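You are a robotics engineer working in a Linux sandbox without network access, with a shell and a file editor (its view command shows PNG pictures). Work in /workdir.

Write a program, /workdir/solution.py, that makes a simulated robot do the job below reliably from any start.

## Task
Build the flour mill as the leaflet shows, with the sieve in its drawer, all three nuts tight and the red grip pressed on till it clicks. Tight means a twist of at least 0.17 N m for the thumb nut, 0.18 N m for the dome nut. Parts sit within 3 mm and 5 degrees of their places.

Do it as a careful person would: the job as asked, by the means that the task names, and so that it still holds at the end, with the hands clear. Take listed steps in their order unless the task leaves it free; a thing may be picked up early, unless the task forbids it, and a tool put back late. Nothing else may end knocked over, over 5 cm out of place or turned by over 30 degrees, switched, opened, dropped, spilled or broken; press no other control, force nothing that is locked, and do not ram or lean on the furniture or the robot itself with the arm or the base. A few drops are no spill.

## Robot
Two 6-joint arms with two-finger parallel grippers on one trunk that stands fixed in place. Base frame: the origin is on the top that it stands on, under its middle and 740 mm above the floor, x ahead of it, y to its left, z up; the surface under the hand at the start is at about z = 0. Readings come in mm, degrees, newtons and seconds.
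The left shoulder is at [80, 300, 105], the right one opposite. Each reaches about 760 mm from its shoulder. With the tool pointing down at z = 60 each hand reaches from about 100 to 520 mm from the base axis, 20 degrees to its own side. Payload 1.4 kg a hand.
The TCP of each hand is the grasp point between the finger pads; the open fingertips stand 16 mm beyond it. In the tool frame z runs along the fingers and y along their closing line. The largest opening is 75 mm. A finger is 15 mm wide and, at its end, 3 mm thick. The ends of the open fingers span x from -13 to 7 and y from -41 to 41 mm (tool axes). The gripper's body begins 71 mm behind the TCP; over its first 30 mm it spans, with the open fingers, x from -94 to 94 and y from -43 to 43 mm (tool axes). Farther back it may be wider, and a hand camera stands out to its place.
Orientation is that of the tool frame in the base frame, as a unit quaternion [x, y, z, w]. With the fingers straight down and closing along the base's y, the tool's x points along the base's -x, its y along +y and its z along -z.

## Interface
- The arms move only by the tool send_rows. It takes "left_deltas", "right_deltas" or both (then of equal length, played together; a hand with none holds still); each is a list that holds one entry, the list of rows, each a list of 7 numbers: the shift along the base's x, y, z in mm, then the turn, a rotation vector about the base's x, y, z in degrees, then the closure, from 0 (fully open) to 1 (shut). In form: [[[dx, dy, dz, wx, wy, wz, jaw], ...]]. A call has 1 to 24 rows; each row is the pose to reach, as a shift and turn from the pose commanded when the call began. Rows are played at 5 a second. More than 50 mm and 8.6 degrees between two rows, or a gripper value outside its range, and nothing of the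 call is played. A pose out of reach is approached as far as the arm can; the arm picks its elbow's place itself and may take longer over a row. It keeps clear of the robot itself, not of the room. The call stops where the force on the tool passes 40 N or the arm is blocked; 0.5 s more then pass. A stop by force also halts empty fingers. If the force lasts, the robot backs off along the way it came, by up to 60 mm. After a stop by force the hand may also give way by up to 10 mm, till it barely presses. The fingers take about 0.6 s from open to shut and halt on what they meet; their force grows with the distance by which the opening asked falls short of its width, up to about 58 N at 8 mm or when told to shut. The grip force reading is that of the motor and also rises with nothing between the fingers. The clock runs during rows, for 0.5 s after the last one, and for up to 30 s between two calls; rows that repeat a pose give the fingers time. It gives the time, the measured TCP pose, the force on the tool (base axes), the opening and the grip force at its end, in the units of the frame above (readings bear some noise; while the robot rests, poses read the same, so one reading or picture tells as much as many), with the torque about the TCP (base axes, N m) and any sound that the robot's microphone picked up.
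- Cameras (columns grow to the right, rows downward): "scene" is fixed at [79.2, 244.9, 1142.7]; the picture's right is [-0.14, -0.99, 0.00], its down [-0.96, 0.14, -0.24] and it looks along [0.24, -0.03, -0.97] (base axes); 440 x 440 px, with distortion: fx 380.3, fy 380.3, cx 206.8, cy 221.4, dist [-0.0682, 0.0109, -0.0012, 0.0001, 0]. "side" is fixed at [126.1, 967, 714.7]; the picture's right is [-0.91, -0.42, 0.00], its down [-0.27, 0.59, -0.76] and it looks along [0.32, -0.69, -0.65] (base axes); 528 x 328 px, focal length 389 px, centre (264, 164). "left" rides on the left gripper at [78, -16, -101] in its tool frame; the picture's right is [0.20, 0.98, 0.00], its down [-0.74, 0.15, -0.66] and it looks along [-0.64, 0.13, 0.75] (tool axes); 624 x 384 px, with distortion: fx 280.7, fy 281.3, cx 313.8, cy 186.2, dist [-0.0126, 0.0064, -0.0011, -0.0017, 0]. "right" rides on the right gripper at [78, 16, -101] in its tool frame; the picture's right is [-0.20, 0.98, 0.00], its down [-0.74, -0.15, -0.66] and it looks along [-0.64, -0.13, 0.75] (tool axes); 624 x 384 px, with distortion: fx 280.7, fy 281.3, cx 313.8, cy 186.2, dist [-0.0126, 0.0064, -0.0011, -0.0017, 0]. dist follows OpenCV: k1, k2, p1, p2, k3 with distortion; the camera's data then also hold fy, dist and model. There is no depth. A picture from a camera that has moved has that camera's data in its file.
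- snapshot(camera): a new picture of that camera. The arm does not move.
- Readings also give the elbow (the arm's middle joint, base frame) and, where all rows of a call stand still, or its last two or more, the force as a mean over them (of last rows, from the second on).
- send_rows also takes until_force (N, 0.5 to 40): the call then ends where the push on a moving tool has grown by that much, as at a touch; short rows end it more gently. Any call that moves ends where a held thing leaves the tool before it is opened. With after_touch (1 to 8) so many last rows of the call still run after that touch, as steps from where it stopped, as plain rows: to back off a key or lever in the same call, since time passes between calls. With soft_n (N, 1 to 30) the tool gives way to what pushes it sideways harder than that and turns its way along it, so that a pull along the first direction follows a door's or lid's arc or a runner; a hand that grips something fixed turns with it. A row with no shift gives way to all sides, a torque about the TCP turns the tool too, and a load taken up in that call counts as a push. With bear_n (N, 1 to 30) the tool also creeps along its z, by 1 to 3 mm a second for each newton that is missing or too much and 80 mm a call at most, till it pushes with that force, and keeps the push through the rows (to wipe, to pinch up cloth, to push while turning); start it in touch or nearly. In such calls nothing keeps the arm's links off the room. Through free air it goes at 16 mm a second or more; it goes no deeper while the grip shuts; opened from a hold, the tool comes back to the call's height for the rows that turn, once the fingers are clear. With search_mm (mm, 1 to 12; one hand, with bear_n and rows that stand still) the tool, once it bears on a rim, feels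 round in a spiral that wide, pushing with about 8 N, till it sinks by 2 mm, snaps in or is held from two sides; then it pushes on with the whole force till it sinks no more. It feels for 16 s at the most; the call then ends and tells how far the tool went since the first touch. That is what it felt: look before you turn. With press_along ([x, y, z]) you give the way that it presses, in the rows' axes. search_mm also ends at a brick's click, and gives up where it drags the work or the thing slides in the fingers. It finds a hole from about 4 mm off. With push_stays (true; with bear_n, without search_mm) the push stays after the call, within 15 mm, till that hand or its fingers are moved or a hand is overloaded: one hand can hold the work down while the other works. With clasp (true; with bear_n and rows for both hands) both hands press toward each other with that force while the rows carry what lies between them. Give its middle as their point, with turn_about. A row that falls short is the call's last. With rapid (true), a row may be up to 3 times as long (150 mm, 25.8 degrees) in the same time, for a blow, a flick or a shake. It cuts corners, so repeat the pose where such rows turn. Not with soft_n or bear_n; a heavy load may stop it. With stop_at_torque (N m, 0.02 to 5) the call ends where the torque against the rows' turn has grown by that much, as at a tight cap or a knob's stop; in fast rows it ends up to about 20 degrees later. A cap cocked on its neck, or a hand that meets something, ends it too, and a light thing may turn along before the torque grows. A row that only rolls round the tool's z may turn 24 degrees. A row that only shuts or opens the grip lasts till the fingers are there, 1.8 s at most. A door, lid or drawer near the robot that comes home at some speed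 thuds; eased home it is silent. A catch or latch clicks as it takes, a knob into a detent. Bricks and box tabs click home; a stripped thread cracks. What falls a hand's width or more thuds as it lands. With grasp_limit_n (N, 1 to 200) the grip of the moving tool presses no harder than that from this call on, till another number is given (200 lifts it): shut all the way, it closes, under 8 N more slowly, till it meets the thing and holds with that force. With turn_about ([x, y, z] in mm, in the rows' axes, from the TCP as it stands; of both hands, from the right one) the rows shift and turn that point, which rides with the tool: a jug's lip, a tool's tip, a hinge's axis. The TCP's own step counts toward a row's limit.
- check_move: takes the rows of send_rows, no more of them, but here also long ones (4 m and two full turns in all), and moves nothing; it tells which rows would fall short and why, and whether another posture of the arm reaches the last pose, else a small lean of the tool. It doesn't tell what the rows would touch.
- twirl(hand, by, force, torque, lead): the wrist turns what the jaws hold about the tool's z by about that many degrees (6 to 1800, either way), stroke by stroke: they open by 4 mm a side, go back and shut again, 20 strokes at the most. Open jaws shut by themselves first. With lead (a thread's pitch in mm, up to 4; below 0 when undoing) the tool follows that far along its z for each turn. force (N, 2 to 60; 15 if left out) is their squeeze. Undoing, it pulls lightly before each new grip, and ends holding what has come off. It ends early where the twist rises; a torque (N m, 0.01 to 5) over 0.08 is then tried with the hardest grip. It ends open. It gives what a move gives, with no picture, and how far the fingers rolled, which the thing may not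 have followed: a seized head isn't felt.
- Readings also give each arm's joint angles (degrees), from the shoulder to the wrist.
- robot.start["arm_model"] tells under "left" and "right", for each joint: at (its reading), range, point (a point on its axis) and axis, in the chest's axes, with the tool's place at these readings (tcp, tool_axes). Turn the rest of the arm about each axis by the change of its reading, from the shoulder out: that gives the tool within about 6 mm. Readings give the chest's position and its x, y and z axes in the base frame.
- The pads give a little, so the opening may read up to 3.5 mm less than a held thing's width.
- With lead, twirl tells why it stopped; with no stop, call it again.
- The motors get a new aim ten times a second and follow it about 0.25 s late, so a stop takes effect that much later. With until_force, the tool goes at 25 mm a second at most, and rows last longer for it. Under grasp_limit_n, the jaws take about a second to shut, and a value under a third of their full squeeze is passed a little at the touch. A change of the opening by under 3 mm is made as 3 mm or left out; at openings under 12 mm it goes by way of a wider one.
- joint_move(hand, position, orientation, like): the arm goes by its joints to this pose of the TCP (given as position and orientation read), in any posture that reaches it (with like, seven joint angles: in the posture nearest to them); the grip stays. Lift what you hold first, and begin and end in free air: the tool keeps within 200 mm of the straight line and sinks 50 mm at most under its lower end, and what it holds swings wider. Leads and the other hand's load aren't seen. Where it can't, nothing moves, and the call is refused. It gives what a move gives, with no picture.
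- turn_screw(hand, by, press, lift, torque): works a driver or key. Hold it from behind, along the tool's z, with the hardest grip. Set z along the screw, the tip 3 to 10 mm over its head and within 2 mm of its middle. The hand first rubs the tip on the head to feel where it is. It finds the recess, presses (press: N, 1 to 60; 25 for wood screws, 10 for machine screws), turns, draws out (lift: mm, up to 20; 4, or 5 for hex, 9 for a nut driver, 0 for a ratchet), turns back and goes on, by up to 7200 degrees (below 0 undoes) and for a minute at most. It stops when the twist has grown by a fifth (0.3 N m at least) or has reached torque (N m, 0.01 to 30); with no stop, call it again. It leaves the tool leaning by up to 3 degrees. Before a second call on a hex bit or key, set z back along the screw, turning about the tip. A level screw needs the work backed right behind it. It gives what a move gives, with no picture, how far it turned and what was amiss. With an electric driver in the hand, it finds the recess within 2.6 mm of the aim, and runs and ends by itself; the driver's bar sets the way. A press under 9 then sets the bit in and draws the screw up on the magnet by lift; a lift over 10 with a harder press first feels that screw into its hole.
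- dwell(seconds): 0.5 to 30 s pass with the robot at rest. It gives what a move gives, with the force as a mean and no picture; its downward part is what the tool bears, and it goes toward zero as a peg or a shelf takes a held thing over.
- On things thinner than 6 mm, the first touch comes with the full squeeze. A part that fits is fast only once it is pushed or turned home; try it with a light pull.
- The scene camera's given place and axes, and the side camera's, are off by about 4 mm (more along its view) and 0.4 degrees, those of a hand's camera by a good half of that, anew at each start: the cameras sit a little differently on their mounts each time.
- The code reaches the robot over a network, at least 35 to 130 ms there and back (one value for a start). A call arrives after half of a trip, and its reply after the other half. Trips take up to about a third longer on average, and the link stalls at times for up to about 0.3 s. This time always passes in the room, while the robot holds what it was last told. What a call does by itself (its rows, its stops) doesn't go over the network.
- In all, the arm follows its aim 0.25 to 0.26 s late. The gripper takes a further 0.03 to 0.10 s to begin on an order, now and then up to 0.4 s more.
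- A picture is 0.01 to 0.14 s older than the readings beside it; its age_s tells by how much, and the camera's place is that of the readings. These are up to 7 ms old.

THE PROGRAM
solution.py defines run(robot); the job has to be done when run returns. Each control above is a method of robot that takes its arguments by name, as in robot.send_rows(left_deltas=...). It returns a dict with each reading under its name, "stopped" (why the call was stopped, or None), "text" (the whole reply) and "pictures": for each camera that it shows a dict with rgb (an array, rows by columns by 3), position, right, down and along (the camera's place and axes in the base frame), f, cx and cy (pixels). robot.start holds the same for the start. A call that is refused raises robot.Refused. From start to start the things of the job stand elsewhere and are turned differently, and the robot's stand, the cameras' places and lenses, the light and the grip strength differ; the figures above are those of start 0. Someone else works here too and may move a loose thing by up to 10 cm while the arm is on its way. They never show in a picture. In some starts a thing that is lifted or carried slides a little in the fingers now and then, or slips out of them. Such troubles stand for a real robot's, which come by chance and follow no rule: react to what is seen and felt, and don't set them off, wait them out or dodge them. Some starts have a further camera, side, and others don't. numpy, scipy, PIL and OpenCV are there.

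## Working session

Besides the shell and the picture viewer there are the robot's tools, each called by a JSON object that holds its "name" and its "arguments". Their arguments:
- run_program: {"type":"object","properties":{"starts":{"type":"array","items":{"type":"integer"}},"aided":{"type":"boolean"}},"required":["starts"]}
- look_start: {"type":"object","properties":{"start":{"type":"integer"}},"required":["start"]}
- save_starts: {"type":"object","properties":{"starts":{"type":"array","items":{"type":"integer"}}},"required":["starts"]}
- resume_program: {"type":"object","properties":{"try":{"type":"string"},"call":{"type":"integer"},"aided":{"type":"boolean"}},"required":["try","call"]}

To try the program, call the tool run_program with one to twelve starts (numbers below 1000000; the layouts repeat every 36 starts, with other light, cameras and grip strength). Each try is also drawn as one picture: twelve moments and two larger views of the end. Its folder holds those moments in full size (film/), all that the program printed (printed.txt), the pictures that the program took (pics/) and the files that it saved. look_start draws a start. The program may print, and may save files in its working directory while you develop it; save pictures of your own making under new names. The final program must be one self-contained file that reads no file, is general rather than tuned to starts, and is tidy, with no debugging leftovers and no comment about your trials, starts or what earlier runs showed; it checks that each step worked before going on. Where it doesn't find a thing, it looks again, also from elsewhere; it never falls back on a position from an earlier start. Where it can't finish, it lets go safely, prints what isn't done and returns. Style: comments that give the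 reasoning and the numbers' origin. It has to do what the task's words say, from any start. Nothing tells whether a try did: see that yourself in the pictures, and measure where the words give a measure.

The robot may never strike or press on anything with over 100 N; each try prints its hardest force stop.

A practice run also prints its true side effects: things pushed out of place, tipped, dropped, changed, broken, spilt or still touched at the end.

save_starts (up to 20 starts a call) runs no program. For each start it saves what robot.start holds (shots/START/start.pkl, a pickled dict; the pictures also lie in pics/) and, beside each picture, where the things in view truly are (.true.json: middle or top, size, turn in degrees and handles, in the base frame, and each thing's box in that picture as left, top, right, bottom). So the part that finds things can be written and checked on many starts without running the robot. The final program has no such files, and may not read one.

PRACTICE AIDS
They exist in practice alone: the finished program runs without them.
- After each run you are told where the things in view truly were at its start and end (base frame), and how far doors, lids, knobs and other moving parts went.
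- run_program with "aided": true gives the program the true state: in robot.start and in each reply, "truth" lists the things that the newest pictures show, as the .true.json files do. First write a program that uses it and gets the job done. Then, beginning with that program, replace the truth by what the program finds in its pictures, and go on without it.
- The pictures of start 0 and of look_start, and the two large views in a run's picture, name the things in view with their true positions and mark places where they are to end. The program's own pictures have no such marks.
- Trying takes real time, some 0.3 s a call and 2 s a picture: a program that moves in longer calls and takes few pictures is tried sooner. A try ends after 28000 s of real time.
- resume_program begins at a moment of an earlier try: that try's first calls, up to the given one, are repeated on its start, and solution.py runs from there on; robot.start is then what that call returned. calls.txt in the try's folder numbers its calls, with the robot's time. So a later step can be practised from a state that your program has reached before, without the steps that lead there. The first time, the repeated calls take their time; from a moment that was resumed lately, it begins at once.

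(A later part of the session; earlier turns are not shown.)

```bash
cd /workdir; cat src/p30_frames.py src/p40_vision.py
```

```text
# ----------------------------------------------------------------------------
# What is where. The arms' readings are off by degrees, so the arms' errors,
# the cameras' mounts and the things' poses are all estimated together, as a
# tree of frames with one covariance (an extended Kalman filter).
# ----------------------------------------------------------------------------


class Belief:
    def __init__(self):
        self.cov = np.zeros((0, 0))
        self.frames = []

    def add(self, frame, spread):
        n = len(self.cov)
        self.cov = block_diag(self.cov, np.diag(np.square(spread, dtype=float)))
        self.frames.append(frame)
        return slice(n, len(self.cov))

    def link(self, frame, other):
        """How all the errors move `frame` against `other`, in the frame's own axes."""
        return adjoint(inverse(frame.pose)) @ (frame.motion() - other.motion())

    def learn(self, link, weight, pull):
        """Take in a measurement of link @ errors, given as its information matrix and vector."""
        shared = self.cov @ link.T
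        gain = shared @ np.linalg.inv(np.eye(len(link)) + weight @ link @ shared)
        self.cov -= gain @ weight @ shared.T
        self.cov = (self.cov + self.cov.T) / 2
        step = gain @ pull
        for frame in self.frames:
            frame.correct(step[frame.rows])


class Frame:
    """A pose that is fixed to its parent frame (None: the table) and known only roughly."""

    def __init__(self, belief, parent, local, spread):
        self.belief, self.parent, self.local = belief, parent, local
        self.rows = belief.add(self, spread)

    @property
    def pose(self):
        return self.parent.pose @ self.local if self.parent else self.local

    @property
    def place(self):
        return self.pose[:3, 3]

    def rides_on(self, frame):
        return self.parent is not None and (self.parent is frame or self.parent.rides_on(frame))

    def motion(self):
        """How all the errors move this frame (6 rows, as from `adjoint`)."""
        motion = self.parent.motion() if self.parent else np.zeros((6, len(self.belief.cov)))
        motion[:, self.rows] = self.own_motion()
        return motion

    def own_motion(self):
        return adjoint(self.pose)

    def correct(self, step):
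        if step.any():
            self.local = nudged(self.local, step)

    def loosen(self, spread):
        self.belief.cov[self.rows, self.rows] += np.diag(np.square(spread, dtype=float))

    def put(self, parent, local, spread):
        """Forget what was known and start again from this pose."""
        self.parent, self.local = parent, local
        self.belief.cov[self.rows, :] = self.belief.cov[:, self.rows] = 0
        self.loosen(spread)

    def hand_to(self, parent):
        """From now on ride with another frame; what is known about the pose is kept."""
        T, cov = self.pose, self.belief.cov
        link = adjoint(inverse(T)) @ (self.motion() - (parent.motion() if parent else 0))
        shared = link @ cov
        cov[self.rows, :], cov[:, self.rows] = shared, shared.T
        cov[self.rows, self.rows] = shared @ link.T
        self.parent, self.local = parent, inverse(parent.pose) @ T if parent else T


class Thing(Frame):
    def __init__(self, belief, kind):
        super().__init__(belief, None, np.eye(4), np.zeros(6))
        self.kind, self.solids = kind, SHAPES.get(kind, [])
        self.known = False


# The arm's geometry, reduced from robot.start["arm_model"]: a yaw joint, three pitch joints, a wrist
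# yaw and a roll. Joint angles here are zero with the upper arm upright.
ARM_BASE = {"left": np.array([60.0, 300.0, 105.0]), "right": np.array([60.0, -300.0, 105.0])}
SHOULDER, UPPER_ARM = np.array([20.0, 0.0, 0.0]), 264.0
FOREARM, WRIST, TCP = np.array([245.0, 0.0, 60.0]), 74.0, np.array([44.0, 0.0, 166.3])
JOINT_LOW = np.array([-148.0, -88, 2, -88, -88, -118])
JOINT_HIGH = np.array([148.0, 118, 175, 88, 88, 118])
FINGERS_DOWN = np.diag([-1.0, 1.0, -1.0])


def linkage(q):
    """The tool's pose, a point on each joint's axis and those axes, all from the arm's base."""
    turret = rz(q[0])
    shoulder = turret @ SHOULDER
    elbow = shoulder + turret @ ry(q[1])[:, 2] * UPPER_ARM
    pitch = elbow + turret @ ry(q[1] + q[2] - 90) @ FOREARM
    link = turret @ ry(q[1] + q[2] + q[3] - 180)
    wrist = pitch - link[:, 2] * WRIST
    rolled = link @ rx(q[4])
    axes = rolled @ rz(q[5]) @ FINGERS_DOWN
    points = np.array([np.zeros(3), shoulder, elbow, pitch, wrist, wrist])
    across = turret[:, 1]
    return pose(wrist + axes @ TCP, axes), points, np.array([UP, across, across, across, link[:, 0], rolled[:, 2]])


def solve_joints(T):
    """The joint angles for a tool pose given from the arm's base, or None if it is too far."""
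    wrist = T[:3, 3] - T[:3, :3] @ TCP
    turret = rz(bearing(wrist))
    M = turret.T @ T[:3, :3] @ FINGERS_DOWN
    slope = math.degrees(math.atan2(M[0, 2], M[2, 2]))
    x, _, z = turret.T @ wrist + ry(slope)[:, 2] * WRIST - SHOULDER
    fore = math.hypot(FOREARM[0], FOREARM[2])
    cosine = (x * x + z * z - UPPER_ARM ** 2 - fore ** 2) / (2 * UPPER_ARM * fore)
    if abs(cosine) > 1:
        return None
    bend = math.acos(cosine)
    q1 = math.degrees(math.atan2(x, z) - math.atan2(fore * math.sin(bend), UPPER_ARM + fore * cosine))
    q2 = math.degrees(bend + math.atan2(FOREARM[2], FOREARM[0]))
    return np.array([bearing(wrist), q1, q2, wrap(slope + 180 - q1 - q2),
                     -math.degrees(math.asin(min(1.0, max(-1.0, M[1, 2])))), bearing(M[1, 1::-1])])


def joint_room(q):
    return -99.0 if q is None else min((q - JOINT_LOW).min(), (JOINT_HIGH - q).min())


def gravity_torques(q):
    """N m on each joint from rough link masses; the joints sag in proportion."""
    T, points, axes = linkage(q)
    middles = np.vstack([(points[1:4] + points[2:5]) / 2, points[4], carry(T, (-39, 0, -96))])
    weights = np.array([1.47, 0.98, 0.47, 0.4, 0.75]) * 9.81e-3
    levers = middles[None] - points[:, None]
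    beyond = np.arange(5)[None] + 1 >= np.arange(6)[:, None]
    moments = ((levers[..., 0] * axes[:, None, 1] - levers[..., 1] * axes[:, None, 0]) * weights * beyond)
    return moments.sum(1)


class Joints(Frame):
    """The tool as the joints carry it: each joint truly stands off its reading by an offset and a sag."""

    def __init__(self, belief, base):
        # Offsets of some 1.5 degrees, and sags in degrees per N m, as pictures of the kit from many
        # postures give them.
        self.errors = np.r_[np.zeros(6), 0, 0.05, 0.05, 0.4, 0.7, 0]
        self.read, self.torques = np.zeros(6), np.zeros(6)
        super().__init__(belief, base, np.eye(4), [1.8] * 6 + [0, 0.04, 0.05, 0.3, 0.4, 0])

    def truly(self, read):
        return read + self.errors[:6] + self.errors[6:] * gravity_torques(read)

    def set(self, read):
        self.read, self.torques = read, gravity_torques(read)
        self.local, self.points, self.axes = linkage(self.truly(read))

    def own_motion(self):
        turns = adjoint(self.parent.pose) @ np.c_[np.cross(self.points, self.axes) * math.radians(1), self.axes].T
        return np.c_[turns, turns * self.torques]

    def correct(self, step):
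        if step.any():
            self.errors = self.errors + step
            self.set(self.read)
# ----------------------------------------------------------------------------
# Seeing. A thing is measured by fitting the edges of its model to a picture.
# ----------------------------------------------------------------------------

# Each material's tone (see Picture) less that of the table, and its spread, from pictures of the kit.
TONES = {
    "black": ((-1.05, -0.18, -0.33), (0.35, 0.11, 0.12)),
    "brass": ((-0.25, 0.28, 0.72), (0.42, 0.15, 0.24)),
    "brown": ((-0.48, 0.38, 0.12), (0.35, 0.07, 0.10)),
    "copper": ((-0.50, 0.86, 0.39), (0.30, 0.11, 0.14)),
    "cream": ((0.18, -0.17, -0.24), (0.26, 0.055, 0.07)),
    "green": ((-0.68, -0.70, -0.07), (0.33, 0.18, 0.12)),
    "grey": ((-0.60, -0.13, -0.23), (0.28, 0.10, 0.12)),
    "mesh": ((0.04, -0.26, -0.37), (0.22, 0.06, 0.07)),
    "paper": ((0.25, -0.20, -0.22), (0.25, 0.06, 0.08)),
    "red": ((-0.62, 1.15, -0.17), (0.33, 0.24, 0.15)),
    "white": ((0.25, -0.24, -0.32), (0.40, 0.07, 0.07)),
    "wood": ((-0.17, 0.16, 0.11), (0.25, 0.05, 0.07)),
}
TONE_MIX = np.array([(0.25, 0.5, 0.25), (2.0, -2.0, 0), (0, 1.5, -1.5)], np.float32).T


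def sample(image, pixels):
    """The image's values at a two-dimensional array of pixels."""
    return cv2.remap(image, pixels.astype(np.float32), None, cv2.INTER_LINEAR, borderMode=cv2.BORDER_REPLICATE)


class Picture:
    """One picture with its lens; `reported` is the camera's pose as the robot gives it."""

    def __init__(self, data):
        self.rgb = np.ascontiguousarray(data["rgb"], np.uint8)
        axes = np.c_[data["right"], data["down"], data["along"]]
        self.reported = pose(data["position"], Rotation.from_matrix(axes).as_matrix())
        self.focal = np.array([data["f"], data.get("fy", data["f"])], float)
        self.centre = np.array([data["cx"], data["cy"]], float)
        self.dist = np.array(data.get("dist", np.zeros(5)), float)
        self.size = np.array(self.rgb.shape[1::-1])
        # Log colour turns shading into an offset. Brightness comes first; the two colour
        # differences are stretched because they mark a part's outline better than shadows do.
        self.light = cv2.GaussianBlur(self.rgb.astype(np.float32), (0, 0), 0.6) + 20
        self.tone = np.log(self.light) @ TONE_MIX
        self.table = np.zeros(3, np.float32)
        self.maps = {}

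    def project(self, points):
        """Pixels of points given in the camera's frame."""
        depth = np.maximum(points[..., 2], 1e-3)
        x, y = np.clip(points[..., 0] / depth, -2, 2), np.clip(points[..., 1] / depth, -2, 2)
        k1, k2, p1, p2, k3 = self.dist.tolist()
        r2 = x * x + y * y
        g = 1 + r2 * (k1 + r2 * (k2 + r2 * k3))
        u = x * g + 2 * p1 * x * y + p2 * (r2 + 2 * x * x)
        v = y * g + p1 * (r2 + 2 * y * y) + 2 * p2 * x * y
        return np.stack([u, v], -1) * self.focal + self.centre

    def rays(self, pixels):
        """Directions, in the camera's frame, in which these pixels look."""
        K = np.array([[self.focal[0], 0, self.centre[0]], [0, self.focal[1], self.centre[1]], [0, 0, 1]])
        flat = cv2.undistortPoints(np.asarray(pixels, float).reshape(-1, 1, 2), K, self.dist)[:, 0]
        return unit(np.c_[flat, np.ones(len(flat))])

    def inside(self, pixels, margin=1):
        return ((pixels >= margin) & (pixels <= self.size - 1 - margin)).all(-1)

    def grain(self, blur):
        """At each pixel the edge direction's double angle, as a vector of length 0 (flat) to 1 (sharp)."""
        if ("grain", blur) not in self.maps:
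            if "tensor" not in self.maps:
                gx, gy = cv2.Sobel(self.tone, -1, 1, 0) / 8, cv2.Sobel(self.tone, -1, 0, 1) / 8
                xx, yy, xy = (gx * gx).sum(2), (gy * gy).sum(2), (gx * gy).sum(2)
                # The table's wood grain has slopes up to about 0.03 a pixel.
                self.maps["tensor"] = np.dstack([xx - yy, 2 * xy]) / (xx + yy + 0.04 ** 2)[..., None]
            # Blurring spreads a thin edge out; the factor restores its height.
            self.maps["grain", blur] = cv2.GaussianBlur(self.maps["tensor"], (0, 0), blur) * math.hypot(1, blur / 1.3)
        return self.maps["grain", blur]

    def sharpness(self):
        self.grain(1.0)
        return norm(self.maps["tensor"], axis=2)

    def likeness(self, colour, blur):
        """At each pixel, from 0 to 1, how much it looks like this material."""
        if (colour, blur) not in self.maps:
            if blur:
                self.maps[colour, blur] = cv2.GaussianBlur(self.likeness(colour, 0), (0, 0), blur)
            elif colour == "mirror":  # it has no colour of its own, but it glitters
                self.maps[colour, 0] = self.sharpness()
            else:
                mean, spread = np.array(TONES[colour], np.float32)
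                far = np.square((self.tone - self.table - mean) / spread).sum(2)
                self.maps[colour, 0] = 1 / (1 + np.square(far / 6))
        return self.maps[colour, blur]

    def nearest_edges(self, pixels, normals, reach):
        """How far along each normal the best edge lies, and how clear it is (0 to 1)."""
        steps = np.arange(-reach - 1, reach + 1.01, 0.5)
        line = pixels[:, None] + normals[:, None] * steps[:, None]
        along = (normals @ [[0, 1], [-1, 0]])[:, None]
        # The logarithm would shift a blurred edge toward its dark side, so here it is made linear.
        light = sum(sample(self.light, line + along * k) for k in (-1, 0, 1))
        tone = light / light.mean(1, keepdims=True) @ TONE_MIX
        slope, steps = norm(tone[:, 4:] - tone[:, :-4], axis=2) / 2, steps[2:-2]
        peak = np.zeros(slope.shape, bool)
        peak[:, 1:-1] = (slope[:, 1:-1] >= slope[:, 2:]) & (slope[:, 1:-1] > slope[:, :-2])
        liking = np.minimum(slope, 0.25) * np.exp(-0.5 * (steps / (0.6 * reach)) ** 2)
        i, j = np.arange(len(pixels)), (peak * liking).argmax(1).clip(1, len(steps) - 2)
        a, b, c = slope[i, j - 1], slope[i, j], slope[i, j + 1]
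        offset = steps[j] + 0.25 * (a - c) / np.minimum(a - 2 * b + c, -1e-6)
        return offset * peak[i, j], peak[i, j] * b * b / (b * b + 0.06 ** 2)


class Sight:
    """How solids at a pose should show in a picture: points on their edges, on their faces and
    just outside them, all in the solids' own frame. `others` are (solids, pose) that may hide them."""

    def __init__(self, picture, eye, solids, T, others):
        self.picture, self.view = picture, inverse(eye) @ T
        self.eye = inverse(self.view)[:3, 3]
        self.bodies = [(solids, np.eye(4))] + [(s, inverse(T) @ other) for s, other in others]
        drawn = [s for s in solids if s.drawn]
        self.pixel = norm(self.eye - drawn[0].middle) / picture.focal[0]  # mm a pixel
        edges = [s.edges(self.eye, min(6.0, 2.5 * self.pixel)) for s in drawn]
        points, tangents = (np.vstack(e) for e in zip(*edges))
        keep = (carry(self.view, points)[:, 2] > 20) & picture.inside(self.pixels(points), 3)
        if keep.any():
            keep[keep] = self.unhidden(points[keep])
        self.points, pixels = points[keep], self.pixels(points[keep])
        self.normals = unit(self.pixels(self.points + 0.1 * tangents[keep]) - pixels) @ [[0, 1], [-1, 0]]
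        self.faces = None

    def unhidden(self, points):
        """Points that are in the open, and not so near a hiding thing's rim as to be mixed up with it."""
        rays = points - self.eye
        far = norm(rays, axis=1)
        free = cast(self.bodies, self.eye, unit(rays))[0] > far - 1.0
        for aside in np.vstack([self.view[:2, :3], -self.view[:2, :3]]) * 2.0 * self.pixel:
            free[free] = cast(self.bodies[1:], self.eye, unit(rays[free] + aside))[0] > far[free] - 6.0
        return free

    def contrasts(self):
        """1 for edge points with different materials on their two sides, less for creases in one."""
        pixels = self.pixels(self.points)
        sides = [cast(self.bodies, self.eye, self.picture.rays(pixels + k * self.normals) @ self.view[:3, :3])[2]
                 for k in (-1.5, 1.5)]
        return np.where((sides[0] == sides[1]) & (sides[0] != ""), 0.3, 1.0)

    def pixels(self, points, nudge=None):
        return self.picture.project(carry(self.view if nudge is None else nudged(self.view, nudge), points))

    def slopes(self, points):
        """How the points' pixels move as the solids are nudged: points by 2 by 6."""
        moves = np.zeros((7, len(points), 3))
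        moves[1:4], moves[4:] = np.eye(3)[:, None], np.cross(np.radians(np.eye(3))[:, None], points)
        pixels = self.pixels(points + moves / 100)
        return np.moveaxis(pixels[1:] - pixels[0], 0, 2) * 100

    def paint(self):
        """For each material, points that should show it and points close by that should not."""
        if self.faces is None:
            pixels = self.pixels(self.points)
            step = max(1.0, math.sqrt(np.prod(np.ptp(pixels, axis=0) + 1)) / 18)
            u, v = (np.arange(a - 3 * step, b + 3 * step, step) for a, b in zip(pixels.min(0), pixels.max(0)))
            grid = np.stack(np.meshgrid(u, v), -1).reshape(-1, 2)
            rays = self.picture.rays(grid) @ self.view[:3, :3]
            depth, owner, colour = cast(self.bodies, self.eye, rays)
            own, seen = owner == 0, self.picture.inside(grid)
            self.faces = []
            for name in sorted(set(colour[own & seen]) & set(TONES)):
                on = own & seen & (colour == name)
                near = cv2.dilate(on.reshape(len(v), -1).astype(np.uint8), np.ones((5, 5))).ravel() > 0
                off = near & seen & (colour != name) & (depth > np.median(depth[on]) - 40)
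                points = self.eye + rays * np.where(on, depth, np.median(depth[on]))[:, None]
                self.faces.append((name, points[on], points[off], on.sum() / (own & seen).sum()))
        return self.faces

    def scores(self, place, blur):
        """Edge and colour agreement of many trial poses; place(points) gives their pixels in each."""
        some = slice(None, None, len(self.points) // 120 + 1)
        nx, ny = self.normals[some].T
        grain = sample(self.picture.grain(blur), place(self.points[some]))
        edge = (grain * np.c_[nx * nx - ny * ny, 2 * nx * ny]).sum(2).mean(1)
        fill = np.zeros(len(edge))
        for name, on, off, share in self.paint():
            likeness = self.picture.likeness(name, blur)
            fill += share * sample(likeness, place(on[::len(on) // 50 + 1])).mean(1)
            if len(off) > 5:
                fill -= share * sample(likeness, place(off[::len(off) // 40 + 1])).mean(1)
        return edge, fill

    def modes(self, cov):
        """The covariance as nudges of one sigma each, sorted by how many pixels they move the outline."""
        values, vectors = np.linalg.eigh(cov)
        root = vectors * np.sqrt(np.maximum(values, 1e-12))
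        moves = self.slopes(self.points[::len(self.points) // 30 + 1]).reshape(-1, 6) @ root
        _, sizes, mix = np.linalg.svd(moves / math.sqrt(len(moves) / 2), full_matrices=False)
        return root @ mix.T, sizes

    def search(self, cov, random):
        """The nudge, within some three sigma, that agrees best with the picture: trials are strewn
        widely on a blurred picture, then ever closer round the best ones on sharper ones."""
        modes, sizes = self.modes(cov)
        if sizes[0] < 0.8:
            return np.zeros(6)
        blur = 4.0 if sizes[0] > 16 else 2.0 if sizes[0] > 4 else 1.0
        count = int(np.clip(12 * np.prod(np.maximum(1, sizes / blur)), 200, 4000))
        trials = random.normal(size=(count, 6)) * 1.4 * (sizes > 0.3)
        trials[0] = 0
        for spread in (2.0 * blur, 1.2 * blur, 0.6 * blur, 0.6, None):
            edge, fill = self.scores(lambda p: self.pixels(p) + np.moveaxis(self.slopes(p) @ modes @ trials.T, 2, 0),
                                     blur)
            best = trials[np.argsort(0.006 * np.square(trials).sum(1) - edge - fill)[:12]]
            if spread is None:
                return modes @ best[0]
            blur = max(1.0, blur / 2)
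            width = np.minimum(0.7, spread / np.maximum(sizes, 1e-6)) * (sizes > 0.3)
            trials = np.vstack([best, np.repeat(best, 20, axis=0) + random.normal(size=(240, 6)) * width])


Fit = collections.namedtuple("Fit", "nudge weight pull edge fill count surprise score good")


def fit(picture, eye, solids, T, others, cov, random):
    """Measure solids that should be at pose T, give or take a nudge of covariance cov.
    Returns None if they can't be in view."""
    sight = Sight(picture, eye, solids, T, others)
    if len(sight.points) < 12:
        return None
    nudge = sight.search(cov, random)
    if nudge.any():
        sight = Sight(picture, eye, solids, nudged(T, nudge), others)
        if len(sight.points) < 12:
            return None
    first = nudge
    slopes = (sight.slopes(sight.points) * sight.normals[..., None]).sum(1)
    for reach in (3.0, 2.5, 2.0, 2.0):
        offset, clear = picture.nearest_edges(sight.pixels(sight.points, nudge - first), sight.normals, reach)
        # Edges are found to 0.4 pixels, but neighbours err together, so each counts as for 0.7.
        weights = clear / (1 + np.square(offset / (0.3 * reach))) / 0.7 ** 2
        weight = slopes.T @ (slopes * weights[:, None])
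        pull = slopes.T @ (weights * offset) + weight @ nudge
        nudge = cov @ np.linalg.solve(np.eye(6) + weight @ cov, pull)
    fill = sight.scores(lambda p: sight.pixels(p, nudge - first)[None], 1.0)[1][0]
    share = sum(face[3] for face in sight.paint())
    edge = np.average(clear * np.exp(-0.5 * np.square(offset / 0.8)), weights=sight.contrasts())
    # However many edge points there are, the model's own errors leave a quarter of a pixel. And as its
    # size may be 0.3 mm off, the size of its image tells the distance only roughly.
    middle = sight.points.mean(0)
    centre, far = adjoint(pose(middle)), np.r_[middle - sight.eye, 0, 0, 0]
    far *= 0.3 / norm(sight.points - middle, axis=1).mean()
    floor = centre @ (np.diag(np.square([0.25 * sight.pixel] * 3 + [0.1] * 3)) + np.outer(far, far)) @ centre.T
    damping = np.linalg.inv(np.eye(6) + weight @ floor)
    fill = fill / share if share > 0.3 else None
    surprise = nudge @ np.linalg.solve(cov + 1e-4 * np.eye(6), nudge)
    # In the hand's shadow a pale part takes on the table's colour, so many clear edges count alone.
    sure = edge > 0.57 and len(sight.points) > 70
    least = 0.32 if solids[0].colour == "mirror" else 0.42  # a mirror's outline is faint in places
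    good = bool(surprise < 36 and (sure or edge > least and (fill is None or fill > 0.12)))
    return Fit(nudge, damping @ weight, damping @ pull, edge, fill, len(sight.points), surprise,
               edge + 0.3 * (fill or 0), good)
```

```bash
cd /workdir; cat src/p50_arm.py src/p55_clear.py src/p60_world.py
```

```text
# ----------------------------------------------------------------------------
# Moving an arm. Poses here are true poses as far as the belief knows them;
# they are turned into the robot's own terms only when rows are sent.
# ----------------------------------------------------------------------------


class Trouble(Exception):
    """A step did not work; it may be tried again."""


STIFFNESS = np.radians([80, 80, 80, 10, 10, 10])  # N m a degree, from pressing on the table
SLACK = np.array([0.6, 0.6, 0.6, 0.17, 0.17, 0.17])  # what the arm's error model leaves unexplained


def read_pose(reply, side):
    return pose(reply[side + "_position"], Rotation.from_quat(reply[side + "_orientation"]).as_matrix())


class Arm:
    def __init__(self, world, side):
        self.world, self.side, belief = world, side, world.belief
        start = world.robot.start
        self.origin = pose(ARM_BASE[side])
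        self.aim = self.read = read_pose(start, side)  # commanded and measured pose, in the robot's terms
        self.base = Frame(belief, None, self.origin, [5, 5, 5, 1, 1, 0.3])
        self.joints = Joints(belief, self.base)
        self.joints.set(solve_joints(inverse(self.origin) @ self.read))
        self.tool = Frame(belief, self.joints, np.eye(4), SLACK)
        self.mount = inverse(self.read) @ Picture(start["pictures"][side]).reported
        self.eye = Frame(belief, self.tool, self.mount, [1.4, 1.4, 3.2, 0.2, 0.2, 0.2])
        self.opening = self.width = float(start[side + "_gripper_width"])  # asked and measured
        self.force, self.torque = np.zeros(3), np.zeros(3)
        self.held, self.clasp = None, 0.0  # the thing in the fingers and their width on it

    @property
    def pose(self):
        return self.tool.pose

    def note(self, read):
        """Take in a new reading. The farther the arm went, the less the old slack tells of the new."""
        q = solve_joints(inverse(self.origin) @ read)
        if q is None:
            return
        way = norm(q - self.joints.read)
        self.read = read
        self.joints.set(q)
        if way > 0.1:
            keep, cov, rows = math.exp(-way / 20), self.world.belief.cov, self.tool.rows
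            cov[rows, :] *= keep
            cov[:, rows] *= keep
            self.tool.local = nudged(np.eye(4), keep * difference(self.tool.local, np.eye(4)))
            self.tool.loosen(SLACK * math.sqrt(1 - keep * keep))
            self.joints.loosen([0.004 * math.sqrt(way)] * 6 + [0] * 6)

    def joints_for(self, T):
        """The joint readings at which the tool truly stands at T; None where it can't."""
        q = solve_joints(inverse(self.base.pose) @ T @ inverse(self.tool.local))
        return None if q is None else 2 * q - self.joints.truly(q - self.joints.errors[:6]) - self.joints.errors[:6]

    def load(self):
        return [(body_of(t.kind), inverse(self.pose) @ t.pose) for t in self.world.things if t.rides_on(self.tool)]

    def keeps_level(self):
        return len(self.load()) > 1

    def radial(self, place):
        return bearing(place - self.origin[:3, 3])

    def command(self, q):
        return self.origin @ linkage(q)[0]

    def rows(self, aims, openings):
        return [[*(T[:3, 3] - self.aim[:3, 3]).tolist(), *turn_vector(T[:3, :3] @ self.aim[:3, :3].T).tolist(),
                 float(np.clip(1 - opening / FULL_OPENING, 0, 1))] for T, opening in zip(aims, openings)]

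    def send(self, aims, openings=None, **options):
        """Play rows; returns why they stopped early, if they did."""
        openings = openings or [self.opening] * len(aims)
        for i in range(0, len(aims), 24):
            part = slice(i, i + 24)
            reply = self.world.call("send_rows", **{self.side + "_deltas": [self.rows(aims[part], openings[part])]},
                                    **options)
            stopped = reply["stopped"] or next((key for key in reply if "out of reach" in key), None)
            self.aim, self.opening = aims[part][-1], openings[part][-1]
            if stopped:
                self.aim = self.read  # a stop sets the robot's command to where the tool is
            if self.held and self.opening == 0 and self.width < self.clasp - max(1.0, self.clasp / 3):
                raise Trouble(f"the {self.held.kind} has slipped out of the fingers")
            if stopped:
                return stopped
        return None

    def grip(self, opening, **options):
        self.send([self.aim], [opening], **options)
        return self.width

    def follow(self, corners, step=30.0, turn=6.0, **options):
        """Go through these joint readings, straight between them in joint space."""
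        q, aims = solve_joints(inverse(self.origin) @ self.aim), []
        for goal in corners:
            probe = [self.command(q + (goal - q) * t) for t in np.linspace(0, 1, 9)]
            moves = np.array([difference(b, a) for a, b in zip(probe, probe[1:])])
            n = int(8.3 * max(norm(moves[:, :3], axis=1).max() / step, norm(moves[:, 3:], axis=1).max() / turn)) + 1
            aims += [self.command(q + (goal - q) * k / n) for k in range(1, n + 1)]
            q = goal
        # Half a step at each end, so that the soft arm neither jerks nor swings on.
        if len(aims) > 1:
            aims = [between(self.aim, aims[0], 0.4), *aims[:-1], between(aims[-2], aims[-1], 0.7), aims[-1]]
        return self.send(aims + aims[-1:], **options)

    def travel(self, T):
        """To the true pose T, round whatever is in the way."""
        goal = self.joints_for(T)
        if joint_room(goal) < 0.3:
            raise Trouble("out of reach")
        stopped = self.follow(Space(self).route(goal, self.world.random))
        if stopped:
            raise Trouble(f"the {self.side} arm was stopped on its way: {stopped}")

    def aim_for(self, T):
        q = self.joints_for(T)
        if joint_room(q) < 0.3:
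            raise Trouble("out of reach")
        return self.command(q)

    def line_to(self, aim, step, start=None):
        start = self.aim if start is None else start
        move = difference(aim, start)
        n = int(max(norm(move[:3]) / step, norm(move[3:]) / 4.0)) + 1
        return [between(start, aim, k / n) for k in range(1, n + 1)]

    def move(self, T, step=15.0, **options):
        """Straight to the true pose T."""
        return self.glide(self.aim_for(T), step, **options)

    def withdraw(self, height):
        """Up from where the fingers are; at the end of the arm's reach also back along them."""
        back = -unit(self.pose[:3, 2] * (1, 1, 0))
        for share, slope in itertools.product((1.0, 0.6, 0.3), (0.0, 0.4, 1.0)):
            T = shifted(self.pose, (UP + back * slope) * height * share)
            if joint_room(self.joints_for(T)) > 0.5:
                return self.move(T)
        return None

    def push(self, T, step=15.0, **options):
        """Move the command by as much as the tool is short of T, keeping the lag that friction gives."""
        want = self.aim_for(T)
        aim = pose(self.aim[:3, 3] + want[:3, 3] - self.read[:3, 3],
                   want[:3, :3] @ self.read[:3, :3].T @ self.aim[:3, :3])
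        return self.glide(aim, step, **options)

    def pressing(self, aim, point, force):
        """The aim moved so far on that a point of the tool, if it is stopped, bears with just this force.
        Aiming along the force instead would push sideways too, as the wrist gives more than the arm."""
        q = solve_joints(inverse(self.origin) @ aim)
        if q is None:
            raise Trouble("out of reach")
        tool, points, axes = linkage(q)
        torques = np.cross(axes, carry(tool, point) - points) @ force / 1000
        return self.command(np.clip(q + torques / STIFFNESS, JOINT_LOW, JOINT_HIGH))

    def glide(self, aim, step, **options):
        aims = self.line_to(aim, step)
        return self.send(aims + aims[-1:], **options)


def between(T0, T1, t):
    return nudged(T0, difference(T1, T0) * t)
# ----------------------------------------------------------------------------
# Keeping clear of things.
# ----------------------------------------------------------------------------


class Body:
    """Solids with points on their edges, for measuring the gap to another body."""

    def __init__(self, solids, gap=6.0):
        self.solids = [s for s in solids if s.reach > 0 and s.colour]
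        self.points = skin(self.solids, gap)
        self.middle = (self.points.min(0) + self.points.max(0)) / 2
        self.reach = norm(self.points - self.middle, axis=1).max()

    def distance(self, points, enough):
        """The least distance of the points from this body, or `enough` if it is more."""
        points = points[np.square(points - self.middle).sum(1) < (self.reach + enough) ** 2]
        for solid in self.solids if len(points) else ():
            near = points[np.square(points - solid.middle).sum(1) < (solid.reach + max(enough, 0)) ** 2]
            if len(near):
                enough = min(enough, solid.distance(near).min())
        return enough

    def gap(self, T, other, other_T, enough):
        D = inverse(T) @ other_T
        if norm(carry(D, other.middle) - self.middle) > self.reach + other.reach + enough:
            return enough
        enough = self.distance(carry(D, other.points), enough)
        return other.distance(carry(inverse(D), self.points), enough)


@functools.lru_cache(maxsize=None)
def body_of(kind):
    return Body(SHAPES[kind])


@functools.lru_cache(maxsize=None)
def fingers_body(opening):
    return Body([Hull(c, "hand") for side in (-1, 1) for c in finger_corners(side, opening)], 8.0)


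# The rails, the motor on the roll axis and the camera on its boom, as the other hand's camera shows them.
PALM = Body([box(-94, 10, -45, 45, -100, -62, "hand"), tube(32, 0, -170, -100, "hand", (-44, 0)),
             box(0, 75, -30, 30, -135, -108, "hand"), box(68, 100, -35, 35, -135, -95, "hand")], 12.0)
LINK_RADIUS = 42.0


def link_points(base, q, first=1):
    """Points along the middles of an arm's links."""
    points = carry(base, linkage(q)[1][first:5])
    return np.vstack([a + np.outer(np.linspace(0, 1, int(norm(b - a) / 25) + 2), b - a)
                      for a, b in zip(points, points[1:])])


class Space:
    """What one arm has to keep clear of, as things stand now."""

    def __init__(self, arm, without=(), more=()):
        world = arm.world
        self.arm, self.base = arm, arm.base.pose
        self.bodies = [(body_of(t.kind), t.pose) for t in world.things
                       if t.known and t not in without and not t.rides_on(arm.tool)] + world.obstacles + list(more)
        other = world.other(arm)
        self.bodies += [(PALM, other.pose), (fingers_body(round(other.width)), other.pose)]
        self.links = link_points(other.base.pose, other.joints.read, 0)
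        self.middles = np.array([carry(T, body.middle) for body, T in self.bodies])
        self.reaches = np.array([body.reach for body, _ in self.bodies])

    def gap_of(self, body, T, enough):
        near = norm(self.middles - carry(T, body.middle), axis=1) < self.reaches + body.reach + enough
        for i in np.flatnonzero(near):
            enough = body.gap(T, *self.bodies[i], enough)
        return enough

    def gap(self, q, opening, load=(), enough=15.0, tips=True):
        """The least gap at these joint readings. `load` lists (body, pose in the tool's frame).
        Without `tips` the fingers and the load may be at the table."""
        q = self.arm.joints.truly(q)
        T = self.base @ linkage(q)[0]
        links = link_points(self.base, q)
        for body, at in [(PALM, T), (fingers_body(round(opening)), T)] + [(b, T @ G) for b, G in load]:
            if tips or body is PALM:
                enough = min(enough, carry(at, body.points)[:, 2].min())
            # The palm is allowed 4 mm less, as the big joints' errors act on it by a long lever.
            enough = self.gap_of(body, at, enough + 4) - 4 if body is PALM else self.gap_of(body, at, enough)
        own = np.vstack([self.base[:3, 3] - np.outer((0, 35, 70), UP), links[:9]])
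        hand = carry(T, PALM.points[::5])
        enough = min(enough, cdist(hand, np.vstack([own, self.links])).min() - LINK_RADIUS - 10,
                     cdist(links, self.links).min() - 2 * LINK_RADIUS - 10)
        near = cdist(self.middles, links).min(1) < self.reaches + LINK_RADIUS + enough
        for i in np.flatnonzero(near):
            body, at = self.bodies[i]
            enough = body.distance(carry(inverse(at), links), enough + LINK_RADIUS) - LINK_RADIUS
        return enough

    def free_between(self, q0, q1, margin, opening, load):
        """Is the straight way in joint space clear? The wider a gap, the longer the next stride."""
        speed = np.abs(q1 - q0) @ np.radians([560, 560, 420, 260, 210, 150])  # bounds any point's way
        t = 0.0
        while t < 1:
            gap = self.gap(q0 + t * (q1 - q0), opening, load, 60.0)
            if gap < margin:
                return False
            t += max(10.0, 1.5 * (gap - margin)) / max(speed, 1.0)
        return True

    def route(self, goal, random):
        """Joint readings to go through to the goal: straight if possible, else over the top."""
        arm = self.arm
        opening, load, start = arm.width, arm.load(), arm.joints.read
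        margin = min(14.0, self.gap(start, opening, load) - 2, self.gap(goal, opening, load) - 2)

        def raised(q, height, inward=0.0):
            T = self.base @ linkage(q)[0]
            out = heading(arm.radial(T[:3, 3]))
            T = shifted(T, UP * height - out * inward)
            for lean in (0, 8, 16, 24, 32, 44)[:3 if arm.keeps_level() else 6]:  # leaning out reaches higher
                high = arm.joints_for(turned(T, np.cross(out, UP) * lean, T[:3, 3]))
                if joint_room(high) > 2:
                    return high
            return None

        @functools.lru_cache(maxsize=None)
        def free(a, b):
            return self.free_between(np.array(a), np.array(b), margin, opening, load)

        low = [(self.base @ linkage(q)[0])[2, 3] for q in (start, goal)]
        ways = [[]] + [[raised(q, max(0, level - z), inward) for q, z in zip((start, goal), low)]
                       for inward in (0, 60) for level in (110, 150, 190, 230, 270, 310)]
        for attempt in range(300):
            if attempt >= len(ways):
                t = random.uniform(0.2, 0.8)
                ways.append([raised(start, random.uniform(10, 200), random.uniform(-40, 100)),
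                             raised(start + t * (goal - start), random.uniform(40, 260), random.uniform(-40, 160)),
                             raised(goal, random.uniform(10, 200), random.uniform(-40, 100))])
            way = [start] + [q for q in ways[attempt] if q is not None] + [goal]
            legs = [(tuple(a), tuple(b)) for a, b in zip(way, way[1:])]
            if all(free(*leg) for leg in legs):
                return way[1:]
        raise Trouble("no clear way")
# ----------------------------------------------------------------------------
# The world as the program knows it, and how pictures improve that.
# ----------------------------------------------------------------------------

KIT = ["leaflet", "leaflet", "case", "drawer", "sieve", "rack", "shaft", "pillar", "pillar", "cone", "ring",
       "hopper", "bridge", "thumb nut", "thumb nut", "bush", "spacer", "crank", "dome nut", "grip"]
TALL = ("shaft", "pillar")

# The robot's own fixed parts, as the scene camera shows them: the mast, and the arms' feet and plates.
STAND = [tube(56, 0, 0, 70, "robot"), tube(36, 0, 70, 700, "robot"),
         *(tube(42, 0, 0, 105, "robot", (60, y)) for y in (-300, 300)),
         *(box(24, 98, y - 103, y + 103, 0, 8, "robot") for y in (-300, 300))]


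def pose_spread(shifts, turns, about):
    """Nudges of one sigma each, as columns, with the turns taken about a point."""
    return adjoint(pose(about)) @ np.diag([*shifts, *turns])


def lying(kind, shift, turn):
    """The spread of a thing that lies flat on the table."""
    return np.array([shift, shift, 0.05, 0.05, 0.05, 0 if kind in ROUND else turn])


class World:
    def __init__(self, robot):
        self.robot, self.belief = robot, Belief()
        self.random = np.random.default_rng(0)
        self.things = [Thing(self.belief, kind) for kind in KIT]
        self.obstacles = [(Body([solid], 12.0), np.eye(4)) for solid in STAND[:2] + STAND[4:]]
        self.arms = {side: Arm(self, side) for side in ARM_BASE}
        self.builder, self.helper = self.arms["left"], self.arms["right"]
        self.overhead = Frame(self.belief, None, Picture(robot.start["pictures"]["scene"]).reported,
                              [4, 4, 8, 0.5, 0.5, 0.5])
        self.tones, self.heard = {}, ""

    def all(self, kind):
        return [thing for thing in self.things if thing.kind == kind]

    def the(self, kind):
        return self.all(kind)[0]

    def other(self, arm):
        return next(a for a in self.arms.values() if a is not arm)

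    def call(self, name, **arguments):
        try:
            reply = getattr(self.robot, name)(**arguments)
        except self.robot.Refused as refusal:
            raise Trouble(f"{name} was refused: {refusal}") from None
        self.heard += str(reply.get("heard") or "")
        for side, arm in self.arms.items():
            if side + "_position" in reply:
                arm.note(read_pose(reply, side))
                arm.width = float(reply[side + "_gripper_width"])
                arm.force = np.array(reply.get(side + "_mean force", reply[side + "_wrist_force"]), float)
                arm.torque = np.array(reply[side + "_ft_torque"], float)
        return reply

    def hiders(self, but=None):
        """All that may stand between a camera and a thing."""
        bodies = [(t.solids, t.pose) for t in self.things if t.known and t is not but]
        return bodies + [(hand_solids(round(arm.width, 1)), arm.pose) for arm in self.arms.values()]

    def balance(self, picture, camera, eye):
        """Cameras differ in brightness and colour cast, so colours are judged against the table's."""
        pixels = np.stack(np.meshgrid(*(np.arange(4, n, 12) for n in picture.size)), -1).reshape(-1, 2)
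        rays = picture.rays(pixels) @ eye[:3, :3].T
        x, y, _ = (eye[:3, 3] - rays * (eye[2, 3] / np.minimum(rays[:, 2:], -1e-6))).T
        bare = (x > 0) & (x < 500) & (np.abs(y) < 500)
        bare[bare] = cast(self.hiders(), eye[:3, 3], rays[bare])[1] < 0
        if bare.sum() > 60 or camera not in self.tones and bare.any():
            self.tones[camera] = np.median(picture.tone[pixels[bare, 1], pixels[bare, 0]], axis=0)
        picture.table = self.tones.get(camera, np.median(picture.tone, axis=(0, 1)))

    def snapshot(self, arm=None):
        """A picture from an arm's camera, or else from the scene camera."""
        camera = arm.side if arm else "scene"
        picture = Picture(self.call("snapshot", camera=camera)["pictures"][camera])
        if arm:
            arm.note(picture.reported @ inverse(arm.mount))  # given to more digits than the reading
        self.balance(picture, camera, (arm.eye if arm else self.overhead).pose)
        return picture

    def set_mount(self, arm, picture):
        """The fingers are at a known place in the tool's frame: they show how the camera sits."""
        link = self.belief.link(arm.tool, arm.eye)
        found = fit(picture, arm.eye.pose, hand_solids(round(arm.width, 1)), arm.pose, [],
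                    link @ self.belief.cov @ link.T, self.random)
        if found and found.edge > 0.4:
            self.belief.learn(link, found.weight, found.pull)

    def doubt(self, thing):
        """The covariance of what may have happened to a thing unseen: a slide between the fingers,
        a nudge on the table, or a part not being quite down."""
        if any(thing is arm.held for arm in self.arms.values()):
            slide = adjoint(inverse(thing.local)) @ pose_spread((3, 0.3, 3), (0.5, 5, 0.5), (0, 0, FINGER_TIP - 4))
            return slide @ slide.T + np.diag(np.square([0, 0, 10 if thing.kind in TALL else 2, 0, 0, 0]))
        return np.diag(np.square([0.5, 0.5, 4, 2, 2, 0] if thing.parent else lying(thing.kind, 6, 5)))

    def measure(self, picture, eye, thing, wary=False):
        """Fit one thing to a picture and learn from it. True if it was seen, False if it is not
        where it should be, None if it is out of view. When wary, a wider search is made as well."""
        link = self.belief.link(thing, eye)
        cov = link @ self.belief.cov @ link.T
        scene = picture, eye.pose, thing.solids, thing.pose, self.hiders(thing)
        found = fit(*scene, cov, self.random)
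        if found is None or found.count < 20:
            return None
        if wary:
            doubt = self.doubt(thing)
            wide = fit(*scene, cov + doubt, self.random)
            if wide and wide.good and wide.count > 0.5 * found.count and wide.score > found.score + 0.06:
                self.belief.cov[thing.rows, thing.rows] += doubt
                found = wide
        self.log_fit(picture, eye, thing, found, wary and found is wide)
        if found.good:
            self.belief.learn(link, found.weight, found.pull)
        return found.good

    def log_fit(self, *details):
        pass

    def look(self, arm, *wanted, extra=2):
        """Take a picture with a hand's camera and measure the wanted things, after the `extra` others
        that show largest, which steady the estimate. Tells whether all the wanted ones were seen."""
        picture = self.snapshot(arm)
        eye = inverse(arm.eye.pose)
        sizes = {}
        for thing in self.things:
            body = body_of(thing.kind)
            middle = carry(eye @ thing.pose, body.middle)
            if thing in wanted or thing.known and 0 < middle[2] < 420 and picture.inside(picture.project(middle)):
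                sizes[thing] = body.reach / norm(middle) * (1.0 if thing.solids[0].colour in TONES else 0.2)
        order = sorted(sizes, key=sizes.get, reverse=True)
        spare = [thing for thing in order if thing not in wanted][extra:]
        self.seen = {thing: self.measure(picture, arm.eye, thing, thing in wanted[:1])
                     for thing in order if thing not in spare}
        return all(self.seen[thing] for thing in wanted)
```

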